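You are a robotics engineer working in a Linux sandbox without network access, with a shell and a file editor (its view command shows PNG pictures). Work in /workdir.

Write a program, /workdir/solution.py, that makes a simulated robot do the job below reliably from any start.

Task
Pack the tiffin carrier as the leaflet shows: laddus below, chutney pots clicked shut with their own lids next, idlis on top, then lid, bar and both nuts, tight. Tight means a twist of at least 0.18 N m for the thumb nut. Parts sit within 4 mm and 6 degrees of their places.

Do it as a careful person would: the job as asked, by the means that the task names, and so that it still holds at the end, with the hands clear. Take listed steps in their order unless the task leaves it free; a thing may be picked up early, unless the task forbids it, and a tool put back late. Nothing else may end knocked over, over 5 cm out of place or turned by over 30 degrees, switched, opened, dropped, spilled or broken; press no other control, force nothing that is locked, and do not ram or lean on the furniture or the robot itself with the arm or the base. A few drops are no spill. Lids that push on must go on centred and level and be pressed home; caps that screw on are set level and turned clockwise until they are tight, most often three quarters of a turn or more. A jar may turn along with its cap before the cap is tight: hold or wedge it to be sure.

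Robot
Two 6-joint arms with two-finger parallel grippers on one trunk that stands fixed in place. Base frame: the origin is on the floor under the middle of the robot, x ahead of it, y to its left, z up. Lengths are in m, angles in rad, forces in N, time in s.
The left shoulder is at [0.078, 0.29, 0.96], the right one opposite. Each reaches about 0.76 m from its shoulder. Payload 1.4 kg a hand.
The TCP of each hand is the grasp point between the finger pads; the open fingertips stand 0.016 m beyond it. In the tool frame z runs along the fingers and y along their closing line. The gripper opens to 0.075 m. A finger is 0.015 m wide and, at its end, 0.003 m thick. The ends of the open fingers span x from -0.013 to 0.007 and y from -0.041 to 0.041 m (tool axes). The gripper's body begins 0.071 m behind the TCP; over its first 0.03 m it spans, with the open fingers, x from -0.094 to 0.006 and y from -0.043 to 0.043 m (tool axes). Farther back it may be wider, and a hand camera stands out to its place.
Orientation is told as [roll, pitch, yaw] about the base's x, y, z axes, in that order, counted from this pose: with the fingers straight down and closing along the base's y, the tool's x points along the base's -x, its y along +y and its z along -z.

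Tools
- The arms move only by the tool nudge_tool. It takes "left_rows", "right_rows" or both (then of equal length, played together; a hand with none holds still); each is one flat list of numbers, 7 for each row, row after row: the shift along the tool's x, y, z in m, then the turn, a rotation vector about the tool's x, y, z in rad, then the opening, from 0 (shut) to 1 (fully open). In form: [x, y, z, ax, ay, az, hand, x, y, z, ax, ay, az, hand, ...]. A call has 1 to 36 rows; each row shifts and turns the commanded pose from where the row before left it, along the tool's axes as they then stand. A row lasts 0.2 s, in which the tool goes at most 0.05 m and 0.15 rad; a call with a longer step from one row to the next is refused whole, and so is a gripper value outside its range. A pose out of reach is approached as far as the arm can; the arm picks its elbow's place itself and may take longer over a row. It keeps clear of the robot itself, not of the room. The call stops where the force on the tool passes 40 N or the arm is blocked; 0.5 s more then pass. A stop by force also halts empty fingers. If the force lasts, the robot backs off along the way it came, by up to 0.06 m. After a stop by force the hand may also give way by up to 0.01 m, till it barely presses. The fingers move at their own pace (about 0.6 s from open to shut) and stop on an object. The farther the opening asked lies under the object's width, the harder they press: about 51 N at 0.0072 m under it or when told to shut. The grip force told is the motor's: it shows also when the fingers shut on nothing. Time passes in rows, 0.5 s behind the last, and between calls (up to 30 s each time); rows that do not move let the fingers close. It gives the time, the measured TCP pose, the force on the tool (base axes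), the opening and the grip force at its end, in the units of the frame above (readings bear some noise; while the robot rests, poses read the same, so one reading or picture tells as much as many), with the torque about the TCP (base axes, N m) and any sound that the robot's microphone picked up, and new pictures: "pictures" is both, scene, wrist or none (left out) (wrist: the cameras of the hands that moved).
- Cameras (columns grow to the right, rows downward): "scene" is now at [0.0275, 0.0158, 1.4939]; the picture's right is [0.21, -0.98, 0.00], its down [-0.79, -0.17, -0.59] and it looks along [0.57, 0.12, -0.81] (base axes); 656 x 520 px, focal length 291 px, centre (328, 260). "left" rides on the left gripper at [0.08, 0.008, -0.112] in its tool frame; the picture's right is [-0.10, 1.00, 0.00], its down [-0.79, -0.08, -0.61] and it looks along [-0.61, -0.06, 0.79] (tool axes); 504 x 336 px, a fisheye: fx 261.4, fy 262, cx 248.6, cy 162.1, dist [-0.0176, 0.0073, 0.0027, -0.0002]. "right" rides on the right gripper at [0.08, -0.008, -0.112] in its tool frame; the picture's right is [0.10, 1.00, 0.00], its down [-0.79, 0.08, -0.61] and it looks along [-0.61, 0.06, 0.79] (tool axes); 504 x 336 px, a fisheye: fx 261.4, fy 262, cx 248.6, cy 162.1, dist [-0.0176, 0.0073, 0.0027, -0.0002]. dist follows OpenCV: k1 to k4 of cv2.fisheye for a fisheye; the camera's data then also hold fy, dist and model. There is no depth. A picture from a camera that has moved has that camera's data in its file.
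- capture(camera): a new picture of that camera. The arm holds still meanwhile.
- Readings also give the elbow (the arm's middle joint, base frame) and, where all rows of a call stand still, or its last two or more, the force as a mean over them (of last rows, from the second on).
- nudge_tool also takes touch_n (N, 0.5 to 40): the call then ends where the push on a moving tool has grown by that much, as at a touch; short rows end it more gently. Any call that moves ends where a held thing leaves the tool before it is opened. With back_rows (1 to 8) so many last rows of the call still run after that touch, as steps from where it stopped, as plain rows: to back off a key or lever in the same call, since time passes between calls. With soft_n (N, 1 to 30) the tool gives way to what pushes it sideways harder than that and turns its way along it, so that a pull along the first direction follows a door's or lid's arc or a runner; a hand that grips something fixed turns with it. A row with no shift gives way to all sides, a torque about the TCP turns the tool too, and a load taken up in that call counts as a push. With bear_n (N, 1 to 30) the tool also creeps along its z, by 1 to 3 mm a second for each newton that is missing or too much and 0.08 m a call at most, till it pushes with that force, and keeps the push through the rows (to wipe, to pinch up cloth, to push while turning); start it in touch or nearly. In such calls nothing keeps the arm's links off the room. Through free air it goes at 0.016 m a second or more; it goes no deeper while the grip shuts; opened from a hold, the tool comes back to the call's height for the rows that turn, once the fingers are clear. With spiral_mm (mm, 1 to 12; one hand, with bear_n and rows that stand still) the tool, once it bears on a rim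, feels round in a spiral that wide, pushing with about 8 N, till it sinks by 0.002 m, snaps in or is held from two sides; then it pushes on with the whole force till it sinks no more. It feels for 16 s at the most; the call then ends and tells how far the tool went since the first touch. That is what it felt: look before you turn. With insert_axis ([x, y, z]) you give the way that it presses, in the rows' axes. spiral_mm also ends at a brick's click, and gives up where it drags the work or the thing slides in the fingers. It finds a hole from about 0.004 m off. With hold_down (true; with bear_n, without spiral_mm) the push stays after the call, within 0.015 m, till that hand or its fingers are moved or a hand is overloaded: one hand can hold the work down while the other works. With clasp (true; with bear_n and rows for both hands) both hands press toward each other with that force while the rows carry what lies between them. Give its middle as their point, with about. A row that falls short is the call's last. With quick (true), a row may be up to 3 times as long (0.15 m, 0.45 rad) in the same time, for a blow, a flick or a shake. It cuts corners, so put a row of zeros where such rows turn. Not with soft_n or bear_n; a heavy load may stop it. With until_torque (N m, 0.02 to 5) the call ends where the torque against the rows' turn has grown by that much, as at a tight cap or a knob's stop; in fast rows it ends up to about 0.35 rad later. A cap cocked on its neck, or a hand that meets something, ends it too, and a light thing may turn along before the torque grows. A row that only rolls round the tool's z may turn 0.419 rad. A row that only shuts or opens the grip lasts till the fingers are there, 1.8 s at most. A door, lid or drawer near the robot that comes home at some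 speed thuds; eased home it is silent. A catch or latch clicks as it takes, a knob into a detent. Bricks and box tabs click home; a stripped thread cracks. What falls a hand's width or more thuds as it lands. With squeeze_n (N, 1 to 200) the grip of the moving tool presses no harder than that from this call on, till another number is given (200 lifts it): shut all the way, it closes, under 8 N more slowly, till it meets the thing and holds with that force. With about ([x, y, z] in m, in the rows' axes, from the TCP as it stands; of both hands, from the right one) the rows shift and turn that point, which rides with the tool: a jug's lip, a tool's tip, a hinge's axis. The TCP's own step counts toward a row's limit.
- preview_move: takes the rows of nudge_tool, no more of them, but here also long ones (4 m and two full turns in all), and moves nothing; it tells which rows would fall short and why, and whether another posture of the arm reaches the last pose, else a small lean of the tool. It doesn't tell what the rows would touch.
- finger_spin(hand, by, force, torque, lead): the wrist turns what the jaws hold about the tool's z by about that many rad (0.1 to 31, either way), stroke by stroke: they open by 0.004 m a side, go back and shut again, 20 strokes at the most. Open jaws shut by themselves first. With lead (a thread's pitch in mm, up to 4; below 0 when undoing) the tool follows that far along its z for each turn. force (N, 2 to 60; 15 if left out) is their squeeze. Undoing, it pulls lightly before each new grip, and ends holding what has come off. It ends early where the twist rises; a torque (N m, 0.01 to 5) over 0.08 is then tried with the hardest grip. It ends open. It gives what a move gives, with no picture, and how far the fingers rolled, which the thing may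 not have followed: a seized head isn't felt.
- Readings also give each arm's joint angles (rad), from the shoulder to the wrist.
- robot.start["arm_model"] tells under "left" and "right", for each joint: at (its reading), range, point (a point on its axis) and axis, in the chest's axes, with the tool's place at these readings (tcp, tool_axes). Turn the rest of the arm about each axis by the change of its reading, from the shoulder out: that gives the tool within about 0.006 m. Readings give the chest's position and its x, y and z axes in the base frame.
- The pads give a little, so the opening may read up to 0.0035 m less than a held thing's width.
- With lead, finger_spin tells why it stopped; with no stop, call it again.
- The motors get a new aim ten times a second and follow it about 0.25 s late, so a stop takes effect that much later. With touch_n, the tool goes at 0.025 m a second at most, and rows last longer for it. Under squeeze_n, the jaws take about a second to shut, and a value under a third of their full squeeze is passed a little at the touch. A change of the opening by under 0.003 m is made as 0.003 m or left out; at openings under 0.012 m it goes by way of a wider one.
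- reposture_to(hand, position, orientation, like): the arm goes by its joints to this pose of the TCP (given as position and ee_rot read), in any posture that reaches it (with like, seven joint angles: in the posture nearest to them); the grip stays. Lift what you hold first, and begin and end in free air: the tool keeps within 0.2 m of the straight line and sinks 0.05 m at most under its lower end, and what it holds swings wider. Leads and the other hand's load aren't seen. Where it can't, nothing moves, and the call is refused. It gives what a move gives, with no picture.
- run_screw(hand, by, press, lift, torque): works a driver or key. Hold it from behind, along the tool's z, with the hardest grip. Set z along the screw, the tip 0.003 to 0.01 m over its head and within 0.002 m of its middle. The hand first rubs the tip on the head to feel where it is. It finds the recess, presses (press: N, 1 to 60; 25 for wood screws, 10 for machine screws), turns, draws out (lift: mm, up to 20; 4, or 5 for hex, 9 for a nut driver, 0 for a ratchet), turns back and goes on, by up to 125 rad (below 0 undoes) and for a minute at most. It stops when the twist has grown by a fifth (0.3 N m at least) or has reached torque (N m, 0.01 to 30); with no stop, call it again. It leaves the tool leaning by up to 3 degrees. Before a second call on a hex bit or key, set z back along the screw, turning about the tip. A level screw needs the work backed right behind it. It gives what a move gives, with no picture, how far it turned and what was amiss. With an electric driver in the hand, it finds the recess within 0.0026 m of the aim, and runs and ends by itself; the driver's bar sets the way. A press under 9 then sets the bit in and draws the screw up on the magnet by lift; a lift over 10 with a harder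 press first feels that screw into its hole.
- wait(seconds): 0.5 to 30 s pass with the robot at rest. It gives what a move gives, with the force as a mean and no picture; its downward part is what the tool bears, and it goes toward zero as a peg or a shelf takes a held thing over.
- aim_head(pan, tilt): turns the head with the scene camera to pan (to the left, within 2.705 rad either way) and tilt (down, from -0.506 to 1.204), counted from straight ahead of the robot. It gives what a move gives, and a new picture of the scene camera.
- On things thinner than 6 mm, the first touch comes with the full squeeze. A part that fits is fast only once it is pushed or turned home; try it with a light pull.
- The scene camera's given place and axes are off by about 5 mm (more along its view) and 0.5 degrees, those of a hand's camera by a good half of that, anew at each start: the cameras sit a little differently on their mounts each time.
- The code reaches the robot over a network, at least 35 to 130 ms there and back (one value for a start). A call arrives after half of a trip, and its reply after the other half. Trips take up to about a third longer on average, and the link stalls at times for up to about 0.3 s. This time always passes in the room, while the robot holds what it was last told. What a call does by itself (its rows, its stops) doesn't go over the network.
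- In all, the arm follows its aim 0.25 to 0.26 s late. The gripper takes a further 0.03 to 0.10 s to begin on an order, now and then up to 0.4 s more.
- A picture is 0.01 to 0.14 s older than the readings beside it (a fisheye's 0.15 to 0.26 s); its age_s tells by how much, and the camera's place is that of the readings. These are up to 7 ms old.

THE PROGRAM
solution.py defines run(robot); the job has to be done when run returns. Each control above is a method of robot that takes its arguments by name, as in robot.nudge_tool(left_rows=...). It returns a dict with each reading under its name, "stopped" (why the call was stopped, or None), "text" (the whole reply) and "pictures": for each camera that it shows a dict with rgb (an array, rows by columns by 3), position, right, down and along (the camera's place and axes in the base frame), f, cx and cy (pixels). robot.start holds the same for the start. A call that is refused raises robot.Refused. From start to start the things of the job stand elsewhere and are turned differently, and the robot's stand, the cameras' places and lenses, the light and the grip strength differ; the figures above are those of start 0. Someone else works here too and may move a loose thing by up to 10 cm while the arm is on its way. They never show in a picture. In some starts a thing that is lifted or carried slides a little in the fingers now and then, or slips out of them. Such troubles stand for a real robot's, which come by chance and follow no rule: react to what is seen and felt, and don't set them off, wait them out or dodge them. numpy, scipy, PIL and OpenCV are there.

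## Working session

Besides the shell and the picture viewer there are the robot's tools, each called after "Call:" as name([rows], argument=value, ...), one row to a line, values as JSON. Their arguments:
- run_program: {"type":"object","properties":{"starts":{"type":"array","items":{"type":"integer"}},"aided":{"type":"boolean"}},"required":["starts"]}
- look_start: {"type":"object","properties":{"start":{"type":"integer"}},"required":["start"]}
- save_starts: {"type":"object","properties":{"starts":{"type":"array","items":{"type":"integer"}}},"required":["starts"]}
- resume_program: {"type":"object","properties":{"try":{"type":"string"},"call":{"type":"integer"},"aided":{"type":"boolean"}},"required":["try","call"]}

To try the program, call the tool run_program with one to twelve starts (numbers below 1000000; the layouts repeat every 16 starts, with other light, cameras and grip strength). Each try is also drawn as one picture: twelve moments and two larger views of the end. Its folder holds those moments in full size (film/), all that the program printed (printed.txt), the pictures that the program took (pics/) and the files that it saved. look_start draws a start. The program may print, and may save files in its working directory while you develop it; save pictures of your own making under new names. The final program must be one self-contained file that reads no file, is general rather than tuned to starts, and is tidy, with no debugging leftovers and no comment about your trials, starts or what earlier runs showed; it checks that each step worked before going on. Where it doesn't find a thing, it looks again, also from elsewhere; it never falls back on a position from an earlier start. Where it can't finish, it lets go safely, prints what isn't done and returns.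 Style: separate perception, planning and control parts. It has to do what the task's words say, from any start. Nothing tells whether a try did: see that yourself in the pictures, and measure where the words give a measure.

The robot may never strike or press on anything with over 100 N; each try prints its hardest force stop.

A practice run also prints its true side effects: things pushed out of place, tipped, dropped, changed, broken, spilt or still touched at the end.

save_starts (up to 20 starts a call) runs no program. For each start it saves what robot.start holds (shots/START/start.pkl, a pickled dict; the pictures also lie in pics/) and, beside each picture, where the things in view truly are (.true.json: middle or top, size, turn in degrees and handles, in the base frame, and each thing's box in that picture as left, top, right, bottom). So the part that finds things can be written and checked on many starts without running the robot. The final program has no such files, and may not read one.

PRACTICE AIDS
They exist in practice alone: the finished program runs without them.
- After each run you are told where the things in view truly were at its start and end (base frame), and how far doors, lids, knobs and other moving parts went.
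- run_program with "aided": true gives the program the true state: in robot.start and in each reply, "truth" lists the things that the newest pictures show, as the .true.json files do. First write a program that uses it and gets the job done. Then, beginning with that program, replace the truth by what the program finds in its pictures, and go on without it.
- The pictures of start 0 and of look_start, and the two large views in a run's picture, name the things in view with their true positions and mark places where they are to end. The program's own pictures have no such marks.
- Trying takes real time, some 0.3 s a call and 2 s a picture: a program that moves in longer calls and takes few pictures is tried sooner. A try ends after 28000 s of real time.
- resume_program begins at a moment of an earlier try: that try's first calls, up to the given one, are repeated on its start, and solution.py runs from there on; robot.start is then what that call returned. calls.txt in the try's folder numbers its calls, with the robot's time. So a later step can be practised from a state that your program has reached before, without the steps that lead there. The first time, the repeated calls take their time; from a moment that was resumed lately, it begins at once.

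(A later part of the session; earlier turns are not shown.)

```bash
cd /workdir && cat src/g_control.py src/h_job.py; cat dev/harness.py
```

```text
# =====================================================================================
# Control. The joints are soft and stick: long moves lead each joint by its friction,
# and the last millimetre is made with short pulses.
# =====================================================================================

STIFFNESS = np.array([80.0, 80.0, 80.0, 10.0, 10.0, 10.0])
LAG = np.array([0.0, 0.0, 0.0, 0.08, 0.08, 0.08])
ROW_TIME, MOST_ROWS, ROW_DIGITS = 0.2, 36, 4
JOINT_SETS = grid(*[[0, 1]] * 6)[1:]


class Friction:
    """Learns for each joint how far its aim must lead it: a bias, and a band to either side."""

    def __init__(self, kin):
        self.kin = kin
        self.state = np.zeros((6, 2))
        self.doubt = np.tile(np.eye(2) * 0.005 ** 2, (6, 1, 1))
        self.stick = np.zeros((6, 3))       # what a pulse needs on top of that, by its direction

    def band(self, q):
        torques = np.abs(self.kin.weight_torques(q))
        return np.array([0.008, 0.005, 0.010, 0.019, 0.019, 0.015]) + torques * [0, 0.0022, 0.001, 0.004, 0.004, 0]

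    def lead(self, q, side):
        return self.state[:, 0] + side * (self.band(q) + self.state[:, 1])

    def pulse(self, q, step):
        side = np.sign(step)
        return self.lead(q, 1.1 * side) + side * self.stick[np.arange(6), side.astype(int)] + step / 0.9

    def learn_move(self, q, side, lead, travel):
        self.doubt += np.diag([(0.0003 + 0.002 * travel) ** 2, (0.0002 + 0.0015 * travel) ** 2])
        self.stick *= np.exp(-20 * travel)
        H = np.stack([np.ones(6), side], 1)
        spread = np.einsum("jab,jb->ja", self.doubt, H)
        gain = spread / ((spread * H).sum(1) + 0.002 ** 2)[:, None] * np.abs(side)[:, None]
        self.state += gain * np.clip(lead - self.lead(q, side), -0.008, 0.008)[:, None]
        self.doubt -= gain[:, :, None] * spread[:, None, :]

    def learn_pulse(self, step, moved):
        side = np.sign(step)
        short = side * (step - moved)
        short = np.where(side * moved < 0.4 * np.abs(step), np.maximum(short, 0.0025), short)
        index = np.arange(6), side.astype(int)
        self.stick[index] = np.clip(self.stick[index] + 0.55 * np.abs(side) * np.clip(short, -0.006, 0.006), -0.012, 0.014)


class Tolerance:
    """How exactly a point that rides with the hand is to be placed."""

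    def __init__(self, across, height, lean, yaw, down=-EZ):
        self.limits = np.array([across, across, height, lean, lean, yaw])
        self.weights = np.diag(1 / self.limits)
        self.weights[:2, 2] = down[:2] / across

    def along(self, down):
        """The same, for a point that will go on down at a slant."""
        return Tolerance(*self.limits[[0, 2, 3, 5]], down)

    def error(self, at, goal, point):
        shift = apply(goal, point) - apply(at, point)
        return self.weights @ np.r_[shift, turn_vector(goal[:3, :3] @ at[:3, :3].T)]


class Hand:
    def __init__(self, robot, world, planner, name):
        self.robot, self.world, self.planner, self.name = robot, world, planner, name
        self.arm = world.arms[name]
        self.friction = Friction(self.arm.kin)
        self.aim = self.arm.q       # joint angles of the commanded pose
        self.rounding = np.eye(4)   # by which the commanded pose differs from that of the aim
        self.in_step = False        # whether aim is known to be what the robot was told
        self.opening = MAX_OPENING  # as commanded
        self.squeeze = FULL_SQUEEZE
        self.reply = robot.start
        self.clicked = False        # whether a lid has been heard to snap shut
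        self.way_out = None         # height to which the hand must rise before it goes anywhere else

    @property
    def at(self):
        return self.arm.tool()

    @property
    def width(self):
        return self.arm.opening

    @property
    def held(self):
        return next((thing for thing in self.world.things if thing.holder == self.name), None)

    # ---- calls ----

    def take_readings(self, reply, way=()):
        self.reply = reply
        self.clicked |= "snap" in reply["text"]
        for name, arm in self.world.arms.items():
            arm.read(reply, way if name == self.name else ())

    def synchronise(self):
        """Makes the commanded pose a known one: where the hand is."""
        T = self.arm.kin.tool(self.arm.q)
        c = [float(v) for v in hand_coordinates(T)]
        self.aim, self.rounding = self.arm.q, np.eye(4)
        try:
            self.take_readings(self.robot.reposture_to(hand=self.name, position=c[:3], orientation=c[3:],
                                                       like=[float(v) for v in np.insert(self.arm.q, 2, 0.0)]))
            self.in_step = True
        except self.robot.Refused:
            self.in_step = False

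    def send(self, aims, way=(), **options):
        """Plays joint aims, one a row. Raises a Setback if the robot stops short."""
        limits, rows, last, rounding = self.arm.kin.limits, [], self.aim, self.rounding
        for aim in np.clip(aims, limits[:, 0] + 0.003, limits[:, 1] - 0.003):
            distance, angle = gap(*self.arm.kin.tool(np.array([last, aim])))
            count = int(max(distance / 0.046, angle / 0.138)) + 1
            between = np.linspace(last, aim, count + 1)
            T = self.arm.kin.tool(between)
            for before, after, passed in zip(T, T[1:], between[1:]):
                row = np.round(move_of(inverse(before @ rounding) @ after), ROW_DIGITS)
                rounding = inverse(after) @ before @ rounding @ small_move(row)
                rows.append((row, passed, rounding))
            last = aim
        batches = np.array_split(np.arange(len(rows)), (len(rows) - 1) // MOST_ROWS + 1)
        for batch in batches:
            flat = [float(v) for i in batch for v in (*rows[i][0], self.opening / MAX_OPENING)]
            try:
                reply = self.robot.nudge_tool(**{self.name + "_rows": flat}, **options)
            except self.robot.Refused as refusal:
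                raise Setback(f"the {self.name} hand's move was refused: {refusal}")
            stopped = reply["stopped"] or ("commanded pose is now" in reply["text"] and "it fell short")
            self.take_readings(reply, way if batch is batches[-1] and not stopped else ())
            self.aim, self.rounding = rows[batch[-1]][1:]
            if stopped:
                self.aim, self.in_step = self.arm.q, False
                raise Stopped(f"the {self.name} hand was stopped: {stopped}")
            if self.has_lost_load():
                raise Setback(f"the {self.held} slipped out of the {self.name} hand")

    # ---- moves ----

    def exert(self, q, force, point):
        """Lead of the joints with which a point of the hand pushes with a force."""
        T, P, A = self.arm.kin.chain(q)
        lever = (T[..., :3, :3] @ point + T[..., :3, 3])[..., None, :] - P
        return (np.cross(lever, force) * A).sum(-1) / STIFFNESS

    def bearing_load(self, q):
        """Lead of the joints that carries what the hand holds."""
        thing = self.held
        return self.exert(q, thing.part.weight * EZ, thing.pose[:3, 3]) if thing else 0 * q

    def relaxed(self, q):
        """The aim at which no joint strains against its friction."""
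        return q + self.friction.lead(q, 0) + self.bearing_load(q)

    def joint_way(self, poses):
        """The readings that take the real hand through poses."""
        arm, way, flank = self.arm, [self.arm.q], self.arm.side
        for T in poses:
            flank = arm.side_after(flank, arm.solve(T, flank) - way[-1])
            way.append(arm.solve(T, flank))
            if arm.kin.slack(way[-1]) < -0.07:
                raise Setback(f"the {self.name} hand cannot reach that far")
        return np.array(way)

    def follow(self, poses, free=True):
        """Takes the real hand through poses, one a row; free says that it touches nothing."""
        self.follow_joints(self.joint_way(poses), free)

    def aims_along(self, way):
        """A smoothed way, the side toward which each joint moves on it, and the aims that lead along it."""
        way = np.vstack([way, way[-1], way[-1]])
        way[1:-1] = (way[:-2] + 2 * way[1:-1] + way[2:]) / 4
        steps, sides = np.diff(way, axis=0), [np.zeros(6)]
        for before, step in zip([steps[0], *steps], steps):
            turning = (before * sides[-1] > 0.003) & (step * sides[-1] < 0)
            sides.append(np.clip(sides[-1] + np.where(turning, 0, step / 0.0015), -1, 1))
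        way, sides = way[1:], np.array(sides[1:])
        return way, sides, way + self.friction.lead(way, sides) + self.bearing_load(way) + LAG * steps / ROW_TIME

    def follow_joints(self, way, free=True):
        before, (way, sides, aims) = self.arm.q, self.aims_along(way)
        steps = np.diff(way, axis=0, prepend=[before])
        self.send(np.vstack([aims, aims[-1], self.relaxed(way[-1])]), way[:-4])
        steady = (np.abs(sides[-7:].sum(0)) == len(sides[-7:])) & (np.abs(steps[-8:].sum(0)) > 0.006) & free
        self.friction.learn_move(self.arm.q, sides[-1] * steady, aims[-1] - self.bearing_load(way[-1]) - self.arm.q,
                                 min(np.linalg.norm(way[-1] - before), 1.0))

    def go(self, goal, pace=0.028):
        """Goes to a pose by a clear way."""
        if not self.in_step:
            self.synchronise()
        opening = max(self.width, self.opening)
        way = self.planner.route(self.name, self.arm.within_reach(goal), opening)
        self.follow(self.planner.timed(self.name, way, opening, pace))

    def straight(self, goal, pace=0.012, free=True):
        way = np.array([hand_coordinates(self.at), hand_coordinates(self.arm.within_reach(goal))])
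        self.follow(self.planner.timed(self.name, way, self.width, pace), free)

    def swing(self, point):
        """How a point of the hand moves with the shoulder's pitch."""
        T, P, A = self.arm.kin.chain(self.arm.q)
        return np.cross(A[1], apply(T, point) - P[1])

    def dip(self, depth, point):
        """Lowers a point of the hand by the shoulder alone, so that the other joints stay where they are."""
        steps = np.linspace(0, -depth / self.swing(point)[2], int(abs(depth) / 0.002) + 2)
        self.follow_joints(self.arm.q + steps[:, None] * np.eye(6)[1], False)

    def dip_through(self, goal, before, beyond, tolerance, point):
        """Takes exact aim a little above a pose, and dips through it."""
        down = -self.swing(point) / self.swing(point)[2]
        self.settle(shifted(goal, -before * down), tolerance.along(down), point)
        self.dip((apply(self.at, point) - apply(goal, point))[2] + beyond, point)

    def spin(self, angle, point, push=0.0, **options):
        """Turns the hand about the upright through one of its points, pushing down; it stays strained."""
        start, steps = self.at, np.r_[0.3, np.ones(int(abs(angle) / 0.125)), 0.5, 0.2]
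        poses = [turned_about(start, apply(start, point), EZ * angle * t) for t in np.cumsum(steps) / steps.sum()]
        way, _, aims = self.aims_along(self.joint_way(poses))
        self.send(aims + self.exert(way, -EZ * push, point), way[:-3], **options)

    def twist(self, point):
        """Clockwise torque of the motors about the upright through a point of the hand, their friction included."""
        lever = -self.at[:3, :3] @ point
        return self.reply[self.name + "_torque"][2] + np.cross(lever, self.reply[self.name + "_ft_force"])[2]

    def wind(self, point, step, count):
        """Turns clockwise about the upright through a point in small steps, and yields the twist after each."""
        start = self.at
        way = self.joint_way([turned_about(start, apply(start, point), -EZ * step * (i + 1)) for i in range(count)])
        for q in way[1:]:
            self.send([q + self.friction.lead(q, np.clip((q - way[0]) / 0.004, -1, 1))] * 2)
            yield self.twist(point)

    def relax(self):
        if not self.in_step:
            self.synchronise()
        self.send([self.relaxed(self.arm.q)])

    def pulse(self, step):
        """Moves joints by a few mrad; those whose step is zero stay put."""
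        before = self.arm.q
        aim = before + self.friction.pulse(before, step) + self.bearing_load(before)
        self.send([aim, aim, self.relaxed(before + step)])
        self.friction.learn_pulse(step, self.arm.q - before)

    def best_step(self, error, tolerance, point):
        """The pulse that leaves the least error, seeing that each joint that moves adds scatter."""
        arm = self.arm
        T, P, A = arm.kin.chain(arm.q)
        J = tolerance.weights @ np.vstack([np.cross(A, apply(T, point) - P).T, A.T])
        weights = (J ** 2).sum(0)
        Js = J * JOINT_SETS[:, None, :]
        steps = np.linalg.solve(Js.transpose(0, 2, 1) @ Js + np.diag(0.02 * weights), (error @ Js)[..., None])[..., 0]
        costs = (((error - steps @ J.T) ** 2).sum(1) + (weights * (0.0007 ** 2 * JOINT_SETS + (0.25 * steps) ** 2)).sum(1))
        step = np.clip(steps[costs.argmin()], -0.015, 0.015)
        return step + (arm.side_after(arm.side, np.sign(step)) - arm.side) * arm.errors[ArmModel.PLAY]

    def settle(self, goal, tolerance, point=np.zeros(3), tries=12):
        """Corrects the pose till a point of the hand is within the tolerance."""
        goal, stick, stuck = self.arm.within_reach(goal), self.friction.stick.copy(), 0
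        while True:
            error = tolerance.error(self.at, goal, point)
            if max(np.hypot(*error[:2]), *np.abs(error[2:])) < 1:
                return True
            if stuck == 2:
                self.friction.stick = stick
            if stuck == 2 or tries == 0:
                return False
            self.pulse(self.best_step(error, tolerance, point))
            left, tries = np.linalg.norm(tolerance.error(self.at, goal, point)), tries - 1
            stuck = stuck + 1 if left > max(0.8 * np.linalg.norm(error), 3) else 0

    def set_grip(self, opening, squeeze=FULL_SQUEEZE):
        if not self.in_step:
            self.synchronise()
        self.opening = float(np.clip(opening, 0.0, MAX_OPENING))
        options = {} if squeeze == self.squeeze else {"squeeze_n": squeeze}
        self.squeeze = squeeze
        self.send([self.aim] * 2, **options)

    def look(self, tries=1):
        picture = self.world.develop(self.name, self.robot.capture(camera=self.name)["pictures"][self.name])
        self.world.observe(picture, tries)
        return picture

    # ---- holding ----

    def bringing(self, T):
        """The pose of the hand that brings what it holds to T."""
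        return T @ inverse(self.held.pose)

    def has_lost_load(self):
        return bool(self.held) and self.width < 0.4 * self.held.part.width

    def grips(self, part):
        return max(part.width - 0.006, 0.4 * part.width) < self.width < part.width + 0.004

    def shut_on(self, thing, hold):
        """Shuts the fingers, which draws the thing to their middle."""
        self.set_grip(0.0, thing.part.squeeze)
        if not self.grips(thing.part):
            raise Setback(f"the {self.name} hand did not get hold of the {thing}")
        thing.home = thing.home if thing.packed else thing.pose
        thing.packed = isinstance(thing.part, Frame)
        self.world.hand_over(thing, self.name)
        thing.pose = shifted(thing.pose, -EY * (thing.pose @ hold)[1, 3])
        self.world.loosen([thing], np.array([0.0004, 0.001, 0.0004, 0.03, 0.015, 0.03]), self.at)

    def let_go(self):
        thing = self.held
        self.world.hand_over(thing, None)
        self.relax()
        self.set_grip(max(self.width, thing.part.width) + thing.part.release, self.squeeze)

    def rise(self, height):
        self.straight(shifted(self.at, EZ * height))

    def come_out(self):
        """Rises from where the hand has reached into."""
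        if not self.in_step:
            self.synchronise()
        if self.way_out is not None:
            if self.opening == 0 and self.width > 0.003 and not self.held:
                self.relax()
                self.set_grip(self.width + 0.012, self.squeeze)
            self.rise(max(self.way_out - self.at[2, 3], 0.003))
            self.way_out = None

    def press(self, force, point):
        """Pushes down with a point of the hand and eases off again."""
        q = self.arm.q
        leads = np.array([self.exert(q, -EZ * force * share, point) for share in (0.15, 0.3, 0.5, 0.7, 0.85, 1, 1, 1, 0.6, 0.3, 0)])
        self.send(self.relaxed(q) + leads)
# =====================================================================================
# The job.
# =====================================================================================

PARKED = {"left": (0.14, 0.48, 0.99, 0.0, 0.0, 0.9), "right": (0.21, -0.30, 1.0, 0.0, 0.0, 0.0)}
PARTS = {"left": [(Tin(), 3), (Lid(), 1)],
         "right": [(Laddu(), 4), (Idli(), 4), (Cap("red"), 1), (Cap("green"), 1), (Pot("red"), 1), (Pot("green"), 1),
                   (Bar(), 1), (Nut(), 2)]}


class Surveyor:
    def __init__(self, robot):
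        self.robot = robot
        self.world = World(robot.start)
        self.planner = Planner(self.world)
        self.hands = {name: Hand(robot, self.world, self.planner, name) for name in HANDS}
        self.trays, self.frame, self.seat_votes = {}, None, {}

    # ---- looking round ----

    def park(self, hand):
        hand.go(hand_pose(PARKED[hand.name]))

    def overview(self, pan=0.1, tilt=0.98):
        reply = self.robot.aim_head(pan=pan, tilt=tilt)
        self.hands["left"].take_readings(reply)
        picture = self.world.develop("scene", reply["pictures"]["scene"])
        self.world.observe(picture, 3)
        return picture

    def find_layout(self):
        world = self.world
        for hand in self.hands.values():
            self.park(hand)
        for pan, tilt in ((0.1, 0.98), (0.35, 0.9), (-0.2, 0.9), (0.1, 1.15)):
            picture = self.overview(pan, tilt)
            for T in world.find_trays(picture):
                if all(gap(T, tray.pose)[0] > 0.2 for tray in world.all(Tray)):
                    world.track(picture, world.add(Tray(), T, on_level(0.01, 0.04)), 3)
            if len(world.all(Tray)) == 2:
                self.trays = dict(zip(HANDS, sorted(world.all(Tray), key=lambda tray: -tray.pose[1, 3])))
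                middle = np.mean([tray.pose[:3, 3] for tray in self.trays.values()], 0)
                for T in world.find(picture, Frame(), middle, 0.24, TABLE_Z):
                    if world.ground(T[:3, 3]) == TABLE_Z:
                        self.frame = world.add(Frame(), T, on_level(0.005, 0.1))
                        self.frame.packed = True
                        world.track(picture, self.frame)
                        self.planner.unknown_top = TABLE_Z + TRAY_FLOOR + HANDLE_Z + HANDLE_R
                        return
        raise Setback("the trays and the frame were not found")

    def stock(self, side):
        return [thing for thing in self.world.things if any(thing.part is part for part, _ in PARTS[side])]

    def missing(self, side, credit=0):
        counts = [(part, count - sum(t.part is part and t.credit >= credit for t in self.world.things))
                  for part, count in PARTS[side]]
        return [(part, count) for part, count in counts if count > 0]

    def take_stock(self, picture, side):
        world = self.world
        for thing in self.stock(side):
            if thing.credit <= 0 or thing.sight == "missed" and thing.credit < 3:
                world.remove(thing)
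        for part, count in self.missing(side):
            for T in world.find(picture, part, self.trays[side].pose[:3, 3], 0.2):
                if count > 0 and world.is_vacant(part, T):
                    world.track(picture, world.add(part, T, first_spread(part)))
                    count -= 1
        for tin in world.all(Tin):
            if tin.sight == "seen":
                self.seat_votes[tin] = self.seat_votes.get(tin, 0.0) + world.seat_evidence(picture, tin)

    def tour(self, hand, point, distances, count, tries=2):
        """Yields pictures of a point from several sides."""
        for view in self.planner.viewpoints(hand.name, point, distances, count, hand.opening):
            if hand.arm.slack(view) > 0.03:
                try:
                    hand.go(view)
                except Setback:
                    continue
                yield hand.look(tries)

    def calibrate(self, side):
        """Fixes an arm's errors by the edges of its tray, till several views in a row agree."""
        hand, tray = self.hands[side], self.trays[side]
        before = self.world.state()
        for _ in range(3):
            agreed = 0
            for count in (1, 4):
                for _ in self.tour(hand, tray.pose[:3, 3] - 0.08 * EX, (0.29, 0.38), count, 3):
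                    agreed += 1 if tray.sight == "seen" and tray.share > 0.65 else -1
            if agreed >= 3:
                return
            self.world.restore(before)
        raise Setback(f"the {side} hand's camera does not show its tray where it should")

    def survey(self, side):
        """Looks at a tray from many sides: this finds its parts and calibrates the arm further."""
        hand, tray = self.hands[side], self.trays[side]
        self.calibrate(side)
        for offset, count in ((0.01, 4), (0.08, 2), (-0.03, 3), (0.1, 3), (0.03, 4)):
            for picture in self.tour(hand, tray.pose[:3, 3] + offset * EX, (0.22, 0.33), count):
                self.take_stock(picture, side)
            if not self.missing(side, credit=2):
                break
        if self.missing(side, credit=1):
            raise Setback("not found: " + ", ".join(part.name for part, _ in self.missing(side, credit=1)))
        list(self.tour(hand, self.frame.pose[:3, 3] + 0.04 * EZ, (0.26, 0.38), 2, 3))
        self.park(hand)
"""Dev only: logs calls, snapshots the world at each picture, checkpoints the job for resume_program."""
import pickle, time, glob, os, traceback, builtins
import allcode
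from allcode import *
np.set_printoptions(precision=1, suppress=True, linewidth=220)
STD = ('clock', 'left_', 'right_', 'chest', 'head pan', 'stops so', 'left joints allow', 'right joints allow', 'taken')
class Proxy:
    def __init__(s, robot): s._r = robot; s.start = robot.start; s.Refused = robot.Refused; s.n = 0; s.clock = robot.start['clock']; s.log = open('calls.pkl', 'wb'); s.truth = {}; s.seen = []; s.job = None
    def __reduce__(s): return (str, ('robot',))
    def __getattr__(s, name):
        def call(**kw):
            r = getattr(s._r, name)(**kw); s.n += 1; s.clock = r.get('clock', s.clock)
            if r.get('truth'): s.truth = s.seen = r['truth']
            ex = [l for l in r['text'].split('\n') if not l.startswith(STD)]
            if ex or r.get('stopped'): say('   >>', name, r.get('stopped'), ex)
            pickle.dump((s.n, name, kw, r), s.log); s.log.flush()
            return r
        return call
R = None; VERBOSE = dict(move=True, look=True)
def say(*a): print('[%d]' % R.n, *a, file=LOG, flush=True)
def tell(*a): say(*a); print('[%d]' % R.n, *a)
def mm(v): return np.round(np.asarray(v) * 1e3, 1)
def instrument():
    snaps = open('snaps.pkl', 'wb'); moves = open('moves.pkl', 'wb')
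    develop, observe = World.develop, World.observe
    def develop2(w, cam, shot):
        pickle.dump((R.n, cam, None, w), snaps); snaps.flush(); return develop(w, cam, shot)
    def observe2(w, p, tries=1):
        c0 = w.camera(p); before = {t: t.pose for t in w.things}; observe(w, p, tries); d = move_of(inverse(c0) @ w.camera(p))
        def one(t):
            g = gap(before[t], t.pose)
            return '%s%s%.0f%s' % (t.part.name[:3] + ('C' if isinstance(t.part, Cap) else ''), {'seen': ':', 'missed': '!'}[t.sight], t.share * 100, '(%.1f,%.1f)' % (g[0] * 1e3, np.degrees(g[1])) if g[0] > .0007 or t.holder else '')
        if VERBOSE['look']: say('look', p.camera[0], 'cam %.1fmm %.2fdeg' % (np.linalg.norm(d[:3]) * 1e3, np.degrees(np.linalg.norm(d[3:]))), ' '.join(one(t) for t in w.things if t.sight != 'unseen'))
    World.develop, World.observe = develop2, observe2
    fj, pulse, settle = Hand.follow_joints, Hand.pulse, Hand.settle
    def fj2(h, way, free=True):
        q0, st = h.arm.q, h.friction.state.copy(); fj(h, way, free); k = h.arm.kin; e = h.arm.q - way[-1]; T = k.tool(way[-1]); A = k.tool(h.arm.q)
        pickle.dump((R.n, 'follow', h.name, way, h.arm.q, st, h.friction.state.copy(), str(h.held)), moves); moves.flush()
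        if VERBOSE['move']: say('  move', h.name[0], len(way), mm(h.at[:3, 3]).round(), 'err', mm(A[:3, 3] - T[:3, 3]), '%.1fdeg' % np.degrees(gap(A, T)[1]), 'dq', mm(e).round(), 'bend %.2f' % (h.arm.q[2] + k.zero[2] + np.pi / 2), 'F', h.reply[h.name + '_ft_force'], 'w', mm(h.width))
    def pulse2(h, step):
        q0, st = h.arm.q, h.friction.stick.copy(); pulse(h, step)
        pickle.dump((R.n, 'pulse', h.name, q0, step, h.arm.q, st, h.friction.state.copy(), str(h.held)), moves); moves.flush()
        if VERBOSE['move']: say('     pulse', mm(step), 'got', mm(h.arm.q - q0))
    def settle2(h, goal, tol, point=np.zeros(3), tries=12):
        n = R.n; e0 = tol.error(h.at, goal, point) * tol.limits; ok = settle(h, goal, tol, point, tries)
        say('  settle', ok, R.n - n, 'pulses', mm(e0), '->', mm(tol.error(h.at, goal, point) * tol.limits)); return ok
    allcode.print = lambda *a: (say if str(a[0]).startswith('twist') else tell)(*a)
    spin = Hand.spin
    def spin2(h, angle, point, push=0.0, **kw):
        T0 = h.at
        try: spin(h, angle, point, push, **kw)
        finally: say('  spin %.2f of %.2f' % (hand_coordinates(h.at)[5] - hand_coordinates(T0)[5], angle), 'err', mm(apply(h.at, point) - apply(T0, point)), 'twist %.2f' % h.twist(point), 'w', mm(h.width), ['%.1f' % ((t.pose[2, 3] - .74) * 1e3) for t in h.world.all(Nut) if t.packed])
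    Hand.spin = spin2
    press = Hand.press
    def press2(h, force, point):
        a = apply(h.at, point); r = press(h, force, point); say('  press', force, h.clicked, 'moved', mm(apply(h.at, point) - a), h.reply[h.name + '_ft_force']); return r
    Hand.press = press2
    leave, approve, locate, dip = Handler.leave, Handler.approve, Handler.locate, Hand.dip_through
    def leave2(j, hand, goal, *a):
        say('  LEAVE', hand.held, mm(move_of(inverse(goal.pose) @ j.world.where(hand.held)))); leave(j, hand, goal, *a)
    def approve2(j, thing, goal):
        say('  APPROVE', thing, mm(move_of(inverse(goal.pose) @ thing.pose)), '%.2f' % thing.share); approve(j, thing, goal)
    def locate2(j, hand, thing):
        say('  LOCATE', thing); locate(j, hand, thing)
    Handler.leave, Handler.approve, Handler.locate = leave2, approve2, locate2
    Hand.follow_joints, Hand.pulse, Hand.settle = fj2, pulse2, settle2
def checkpoint(job, tag):
    pickle.dump((R.n, R.clock, tag, job), open('ck_%04d.pkl' % R.n, 'wb')); say('CHECKPOINT', str(tag)[:30])
def restore(robot):
    for f in sorted(glob.glob('/workdir/runs/*/ck_*.pkl'), reverse=True):
        try: n, clock, tag, job = pickle.load(open(f, 'rb'))
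        except Exception: continue
        if abs(clock - robot.start['clock']) < 0.25 and all(np.abs(a.q - np.array(robot.start[h + '_joint angles'])[JOINT_SLOTS]).max() < 0.004 for h, a in job.world.arms.items()):
            job.robot = robot
            for h in job.hands.values(): h.robot = robot; h.__dict__.setdefault('rounding', np.eye(4))
            robot.n = n; print('restored', f, tag); return job, tag
    raise SystemExit('no checkpoint')
def main(robot, name):
    global R, LOG
    LOG = open('log.txt', 'w'); pickle.dump(robot.start, open('start.pkl', 'wb'))
    R = Proxy(robot); instrument(); t = time.time()
    import trial
    try:
        job, tag = restore(R) if robot.start['clock'] > 0 else (Packer(R), None)
        getattr(trial, name)(job, tag)
    except Exception: traceback.print_exc(file=LOG); LOG.flush(); print(traceback.format_exc()[-500:])
    print('calls', R.n, 'clock', R.clock, 'real %.0f' % (time.time() - t), 'cpu %.0f' % time.process_time())
```

Call:
run_program(starts=[2,3,4,5,7,8], aided=true)

```text
start 2: the program ran to its end; ended at 1938 s after 908 calls; force stops 0; side effects: none; picture: runs/022_start2/film.png
truly, at the start (base frame, m): tiffin frame middle [0.47, 0.076, 0.831], turned 45.0 degrees; divided tin middle [0.424, 0.318, 0.768], turned -50.0 degrees; pot tin middle [0.576, 0.462, 0.768], turned -40.0 degrees; divided tin middle [0.576, 0.318, 0.768], turned -48.0 degrees; tiffin lid middle [0.424, 0.462, 0.753], turned -42.0 degrees; laddu middle [0.382, -0.149, 0.763], turned -81.0 degrees; idli middle [0.454, -0.137, 0.755], turned -81.0 degrees; laddu middle [0.393, -0.22, 0.763], turned -81.0 degrees; idli middle [0.483, -0.22, 0.755], turned -85.0 degrees; laddu middle [0.405, -0.291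, 0.763], turned -81.0 degrees; idli middle [0.477, -0.279, 0.755], turned -81.0 degrees; laddu middle [0.417, -0.362, 0.763], turned -81.0 degrees; idli middle [0.489, -0.35, 0.755], turned -81.0 degrees; chutney pot middle [0.526, -0.125, 0.757], turned -81.0 degrees; chutney pot middle [0.561, -0.339, 0.757], turned -81.0 degrees; carrying bar middle [0.607, -0.171, 0.772], turned -81.0 degrees
truly, at the end (base frame, m): tiffin frame middle [0.406, 0.025, 0.831], turned -109.0 degrees; divided tin middle [0.407, 0.025, 0.773], turned -109.0 degrees; pot tin middle [0.407, 0.024, 0.818], turned -110.0 degrees; divided tin middle [0.407, 0.024, 0.863], turned -110.0 degrees; tiffin lid middle [0.407, 0.024, 0.893], turned -110.0 degrees; carrying bar middle [0.406, 0.024, 0.919], turned -109.0 degrees; thumb nut middle [0.383, -0.041, 0.916], turned -153.0 degrees; thumb nut middle [0.429, 0.09, 0.916], turned 95.0 degrees; purple parts tray middle [0.508, -0.238, 0.748], turned -81.0 degrees; purple parts tray middle [0.5, 0.39, 0.748], turned -90.0 degrees
ALL DONE
frame [406.  25.] -109.0| tin(-0,1,z9,y0) tin(1,1,z54,y-1) tin(1,1,z99,y-1) lid(1,1,z144,y-1) bar(1,0,z151,y0) nut(70,-0,z167,y-44) nut(-69,1,z167,y24)
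calls 908 clock 1938.1 real 2410 cpu 84

start 3: the program ran to its end; ended at 1889 s after 883 calls; force stops 0; side effects: none; picture: runs/022_start3/film.png
truly, at the start (base frame, m): tiffin frame middle [0.578, -0.034, 0.831], turned 155.0 degrees; divided tin middle [0.449, 0.213, 0.768], turned -51.0 degrees; pot tin middle [0.605, 0.353, 0.768], turned -41.0 degrees; divided tin middle [0.601, 0.209, 0.768], turned -49.0 degrees; tiffin lid middle [0.453, 0.357, 0.753], turned -43.0 degrees; laddu middle [0.369, -0.208, 0.763], turned -89.0 degrees; idli middle [0.442, -0.207, 0.755], turned -89.0 degrees; laddu middle [0.37, -0.28, 0.763], turned -89.0 degrees; idli middle [0.436, -0.27, 0.755], turned 38.0 degrees; laddu middle [0.372, -0.352, 0.763], turned -89.0 degrees; idli middle [0.445, -0.351, 0.755], turned -89.0 degrees; laddu middle [0.373, -0.424, 0.763], turned -89.0 degrees; idli middle [0.446, -0.423, 0.755], turned -89.0 degrees; chutney pot middle [0.515, -0.206, 0.757], turned -89.0 degrees; chutney pot middle [0.519, -0.422, 0.757], turned -89.0 degrees; carrying bar middle [0.589, -0.262, 0.772], turned -89.0 degrees
truly, at the end (base frame, m): tiffin frame middle [0.352, -0.084, 0.831], turned 94.0 degrees; divided tin middle [0.353, -0.085, 0.773], turned -86.0 degrees; pot tin middle [0.353, -0.085, 0.818], turned -86.0 degrees; divided tin middle [0.352, -0.085, 0.863], turned -86.0 degrees; tiffin lid middle [0.352, -0.085, 0.893], turned -86.0 degrees; carrying bar middle [0.353, -0.085, 0.919], turned -87.0 degrees; thumb nut middle [0.348, -0.016, 0.916], turned 37.0 degrees; thumb nut middle [0.357, -0.153, 0.916], turned -35.0 degrees; purple parts tray middle [0.48, -0.316, 0.748], turned -88.0 degrees
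[292] the red pot lid is not to be seen
[454] the idli does not sit right
ALL DONE
frame [352. -84.] 94.0| tin(-1,-1,z9,y0) tin(-1,-1,z54,y0) tin(-1,0,z99,y0) lid(-1,0,z144,y0) bar(-1,-1,z151,y-1) nut(68,-1,z167,y-57) nut(-69,-0,z167,y51)
calls 883 clock 1889.4 real 2388 cpu 88

start 4: the program ran to its end; ended at 1310 s after 604 calls; force stops 0; side effects: none; picture: runs/022_start4/film.png
truly, at the start (base frame, m): tiffin frame middle [0.505, 0.0, 0.831], turned -128.0 degrees; divided tin middle [0.451, 0.237, 0.768], turned -42.0 degrees; pot tin middle [0.582, 0.4, 0.768], turned -32.0 degrees; divided tin middle [0.602, 0.258, 0.768], turned -40.0 degrees; tiffin lid middle [0.431, 0.379, 0.753], turned -34.0 degrees; laddu middle [0.395, -0.169, 0.763], turned -96.0 degrees; idli middle [0.467, -0.177, 0.755], turned -96.0 degrees; laddu middle [0.388, -0.241, 0.763], turned -96.0 degrees; idli middle [0.445, -0.248, 0.755], turned 40.0 degrees; laddu middle [0.381, -0.313, 0.763], turned -96.0 degrees; idli middle [0.453, -0.32, 0.755], turned -96.0 degrees; laddu middle [0.373, -0.384, 0.763], turned -96.0 degrees; idli middle [0.446, -0.392, 0.755], turned -96.0 degrees; chutney pot middle [0.54, -0.184, 0.757], turned -96.0 degrees; chutney pot middle [0.519, -0.399, 0.757], turned -96.0 degrees; carrying bar middle [0.607, -0.249, 0.772], turned -96.0 degrees
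truly, at the end (base frame, m): tiffin frame middle [0.375, -0.04, 0.831], turned -50.0 degrees; divided tin middle [0.376, -0.04, 0.773], turned -50.0 degrees; pot tin middle [0.375, -0.04, 0.818], turned -51.0 degrees; divided tin middle [0.39, -0.01, 0.866], turned -155.0 degrees; tiffin lid middle [0.431, 0.379, 0.753], turned -34.0 degrees; idli middle [0.467, -0.176, 0.755], turned -96.0 degrees; idli middle [0.379, -0.044, 0.859], turned -2.0 degrees; idli middle [0.452, -0.32, 0.755], turned -110.0 degrees; idli middle [0.446, -0.391, 0.755], turned -96.0 degrees; chutney pot middle [0.358, -0.018, 0.813], turned -178.0 degrees; carrying bar middle [0.607, -0.249, 0.772], turned -96.0 degrees; chutney pot lid middle [0.358, -0.018, 0.828], turned -178.0 degrees; chutney pot lid middle [0.392, -0.06, 0.827], turned -55.0 degrees; thumb nut middle [0.604, -0.364, 0.753], turned -96.0 degrees; thumb nut middle [0.581, -0.412, 0.753], turned -96.0 degrees; purple parts tray middle [0.493, -0.287, 0.748], turned -96.0 degrees
[163] the laddu does not sit right
[220] the laddu does not sit right
[267] the green pot has been moved
[441] the idli is not to be seen
[464] the idli is not to be seen
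[488] the idli is not to be seen
[510] the idli is not to be seen
[549] the idli does not go all the way down
[559] the idli does not go all the way down
[589] the idli does not go all the way down
GAVE UP at idli 1
frame [375. -40.] -50.0| tin(1,1,z9,y0) tin(0,-0,z54,y-1) tin(-13,31,z102,y75) idli(6,0,z108) lid(-28,1,z82) lid(26,0,z81)
calls 604 clock 1310.1 real 1447 cpu 89

start 5: the program ran to its end; ended at 1981 s after 950 calls; force stops 0; side effects: none; picture: runs/022_start5/film.png
truly, at the start (base frame, m): tiffin frame middle [0.497, 0.016, 0.831], turned 149.0 degrees; divided tin middle [0.414, 0.25, 0.768], turned -54.0 degrees; pot tin middle [0.576, 0.382, 0.768], turned -44.0 degrees; divided tin middle [0.565, 0.239, 0.768], turned -52.0 degrees; tiffin lid middle [0.424, 0.393, 0.753], turned -46.0 degrees; laddu middle [0.375, -0.194, 0.763], turned -80.0 degrees; idli middle [0.447, -0.182, 0.755], turned -80.0 degrees; laddu middle [0.388, -0.265, 0.763], turned -80.0 degrees; idli middle [0.463, -0.24, 0.755], turned 15.0 degrees; laddu middle [0.4, -0.336, 0.763], turned -80.0 degrees; idli middle [0.457, -0.317, 0.755], turned 105.0 degrees; laddu middle [0.412, -0.407, 0.763], turned -80.0 degrees; idli middle [0.484, -0.395, 0.755], turned -80.0 degrees; chutney pot middle [0.519, -0.17, 0.757], turned -80.0 degrees; chutney pot middle [0.556, -0.382, 0.757], turned -80.0 degrees; carrying bar middle [0.601, -0.214, 0.772], turned -80.0 degrees
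truly, at the end (base frame, m): tiffin frame middle [0.366, -0.059, 0.831], turned 124.0 degrees; divided tin middle [0.367, -0.059, 0.773], turned -56.0 degrees; pot tin middle [0.367, -0.059, 0.818], turned -56.0 degrees; divided tin middle [0.367, -0.059, 0.863], turned -56.0 degrees; tiffin lid middle [0.366, -0.059, 0.893], turned -56.0 degrees; carrying bar middle [0.366, -0.058, 0.919], turned -56.0 degrees; thumb nut middle [0.327, -0.002, 0.916], turned 41.0 degrees; thumb nut middle [0.405, -0.116, 0.916], turned 3.0 degrees; purple parts tray middle [0.502, -0.282, 0.748], turned -80.0 degrees
[219] the laddu does not sit right
ALL DONE
frame [366. -59.] 124.0| tin(-1,-1,z9,y0) tin(-1,-1,z54,y0) tin(-1,-1,z99,y0) lid(0,0,z144,y0) bar(1,-1,z151,y0) nut(69,0,z167,y-83) nut(-69,-0,z167,y59)
calls 950 clock 1981.3 real 2546 cpu 92

start 7: the program ran to its end; ended at 2733 s after 1394 calls; force stops 0; side effects: none; picture: runs/022_start7/film.png
truly, at the start (base frame, m): tiffin frame middle [0.482, 0.057, 0.831], turned -87.0 degrees; divided tin middle [0.434, 0.372, 0.768], turned -58.0 degrees; pot tin middle [0.604, 0.494, 0.768], turned -48.0 degrees; divided tin middle [0.585, 0.352, 0.768], turned -56.0 degrees; tiffin lid middle [0.454, 0.515, 0.753], turned -50.0 degrees; laddu middle [0.39, -0.106, 0.763], turned -93.0 degrees; idli middle [0.463, -0.109, 0.755], turned -93.0 degrees; laddu middle [0.387, -0.178, 0.763], turned -93.0 degrees; idli middle [0.459, -0.181, 0.755], turned -93.0 degrees; laddu middle [0.383, -0.25, 0.763], turned -93.0 degrees; idli middle [0.457, -0.271, 0.755], turned 85.0 degrees; laddu middle [0.38, -0.322, 0.763], turned -93.0 degrees; idli middle [0.453, -0.325, 0.755], turned -93.0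 degrees; chutney pot middle [0.536, -0.113, 0.757], turned -93.0 degrees; chutney pot middle [0.526, -0.328, 0.757], turned -93.0 degrees; carrying bar middle [0.606, -0.174, 0.772], turned -93.0 degrees
truly, at the end (base frame, m): tiffin frame middle [0.368, 0.027, 0.831], turned -40.0 degrees; divided tin middle [0.368, 0.027, 0.773], turned -40.0 degrees; pot tin middle [0.368, 0.027, 0.818], turned -39.0 degrees; divided tin middle [0.368, 0.027, 0.863], turned -40.0 degrees; tiffin lid middle [0.368, 0.027, 0.893], turned -40.0 degrees; carrying bar middle [0.368, 0.028, 0.919], turned -40.0 degrees; thumb nut middle [0.315, 0.071, 0.916], turned 70.0 degrees; thumb nut middle [0.421, -0.017, 0.916], turned -104.0 degrees; purple parts tray middle [0.495, -0.219, 0.748], turned -93.0 degrees
[424] the idli has been moved
[612] the nut does not go onto the rods
[720] the nut does not go onto the rods
[860] the nut does not go onto the rods
[1124] the nut does not go onto the rods
ALL DONE
frame [368.  27.] -40.0| tin(0,0,z9,y0) tin(0,0,z54,y1) tin(0,0,z99,y0) lid(0,0,z144,y0) bar(-1,1,z151,y0) nut(-69,-0,z167,y-70) nut(69,0,z167,y-64)
calls 1394 clock 2732.5 real 3516 cpu 109

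start 8: the program ran to its end; ended at 5139 s after 3466 calls; force stops 0; side effects: none; picture: runs/022_start8/film.png
truly, at the start (base frame, m): tiffin frame middle [0.57, 0.011, 0.831], turned -111.0 degrees; divided tin middle [0.441, 0.267, 0.768], turned -52.0 degrees; pot tin middle [0.597, 0.406, 0.768], turned -42.0 degrees; divided tin middle [0.593, 0.262, 0.768], turned -50.0 degrees; tiffin lid middle [0.445, 0.411, 0.753], turned -44.0 degrees; laddu middle [0.41, -0.155, 0.763], turned -95.0 degrees; idli middle [0.482, -0.161, 0.755], turned -95.0 degrees; laddu middle [0.404, -0.227, 0.763], turned -95.0 degrees; idli middle [0.476, -0.233, 0.755], turned -95.0 degrees; laddu middle [0.398, -0.298, 0.763], turned -95.0 degrees; idli middle [0.47, -0.305, 0.755], turned -95.0 degrees; laddu middle [0.391, -0.37, 0.763], turned -95.0 degrees; idli middle [0.464, -0.376, 0.755], turned -95.0 degrees; chutney pot middle [0.555, -0.167, 0.757], turned -95.0 degrees; chutney pot middle [0.537, -0.382, 0.757], turned -95.0 degrees; carrying bar middle [0.623, -0.231, 0.772], turned -95.0 degrees
truly, at the end (base frame, m): tiffin frame middle [0.352, -0.015, 0.831], turned -68.0 degrees; divided tin middle [0.352, -0.016, 0.773], turned -67.0 degrees; pot tin middle [0.351, -0.016, 0.818], turned -67.0 degrees; divided tin middle [0.352, -0.017, 0.863], turned -68.0 degrees; tiffin lid middle [0.352, -0.016, 0.893], turned -68.0 degrees; carrying bar middle [0.352, -0.015, 0.919], turned -67.0 degrees; thumb nut middle [0.325, 0.048, 0.916], turned -96.0 degrees; thumb nut middle [0.378, -0.079, 0.916], turned 89.0 degrees; purple parts tray middle [0.51, -0.272, 0.748], turned -95.0 degrees
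[173] the laddu is not to be seen
[180] the laddu is not to be seen
[187] the laddu is not to be seen
[195] the laddu is not to be seen
[492] the idli does not sit right
[494] the idli is not to be seen
[523] the idli does not sit right
[531] the idli slipped out of the right hand
[556] the idli does not sit right
[869] the nut does not go onto the rods
[1332] the nut does not go down its rod
[1677] the nut does not go down its rod
[2017] the nut does not go down its rod
[2363] the nut does not go down its rod
[2721] the nut does not go down its rod
[3097] the nut does not go down its rod
[3459] the nut does not go down its rod
GAVE UP at running a nut down
frame [352. -15.] -68.0| tin(1,-0,z9,y1) tin(1,-1,z54,y1) tin(2,-1,z99,y0) lid(1,-0,z144,y0) bar(0,0,z151,y1) nut(-69,-1,z167,y-28) nut(69,0,z167,y-23)
calls 3466 clock 5139.0 real 7630 cpu 176
```

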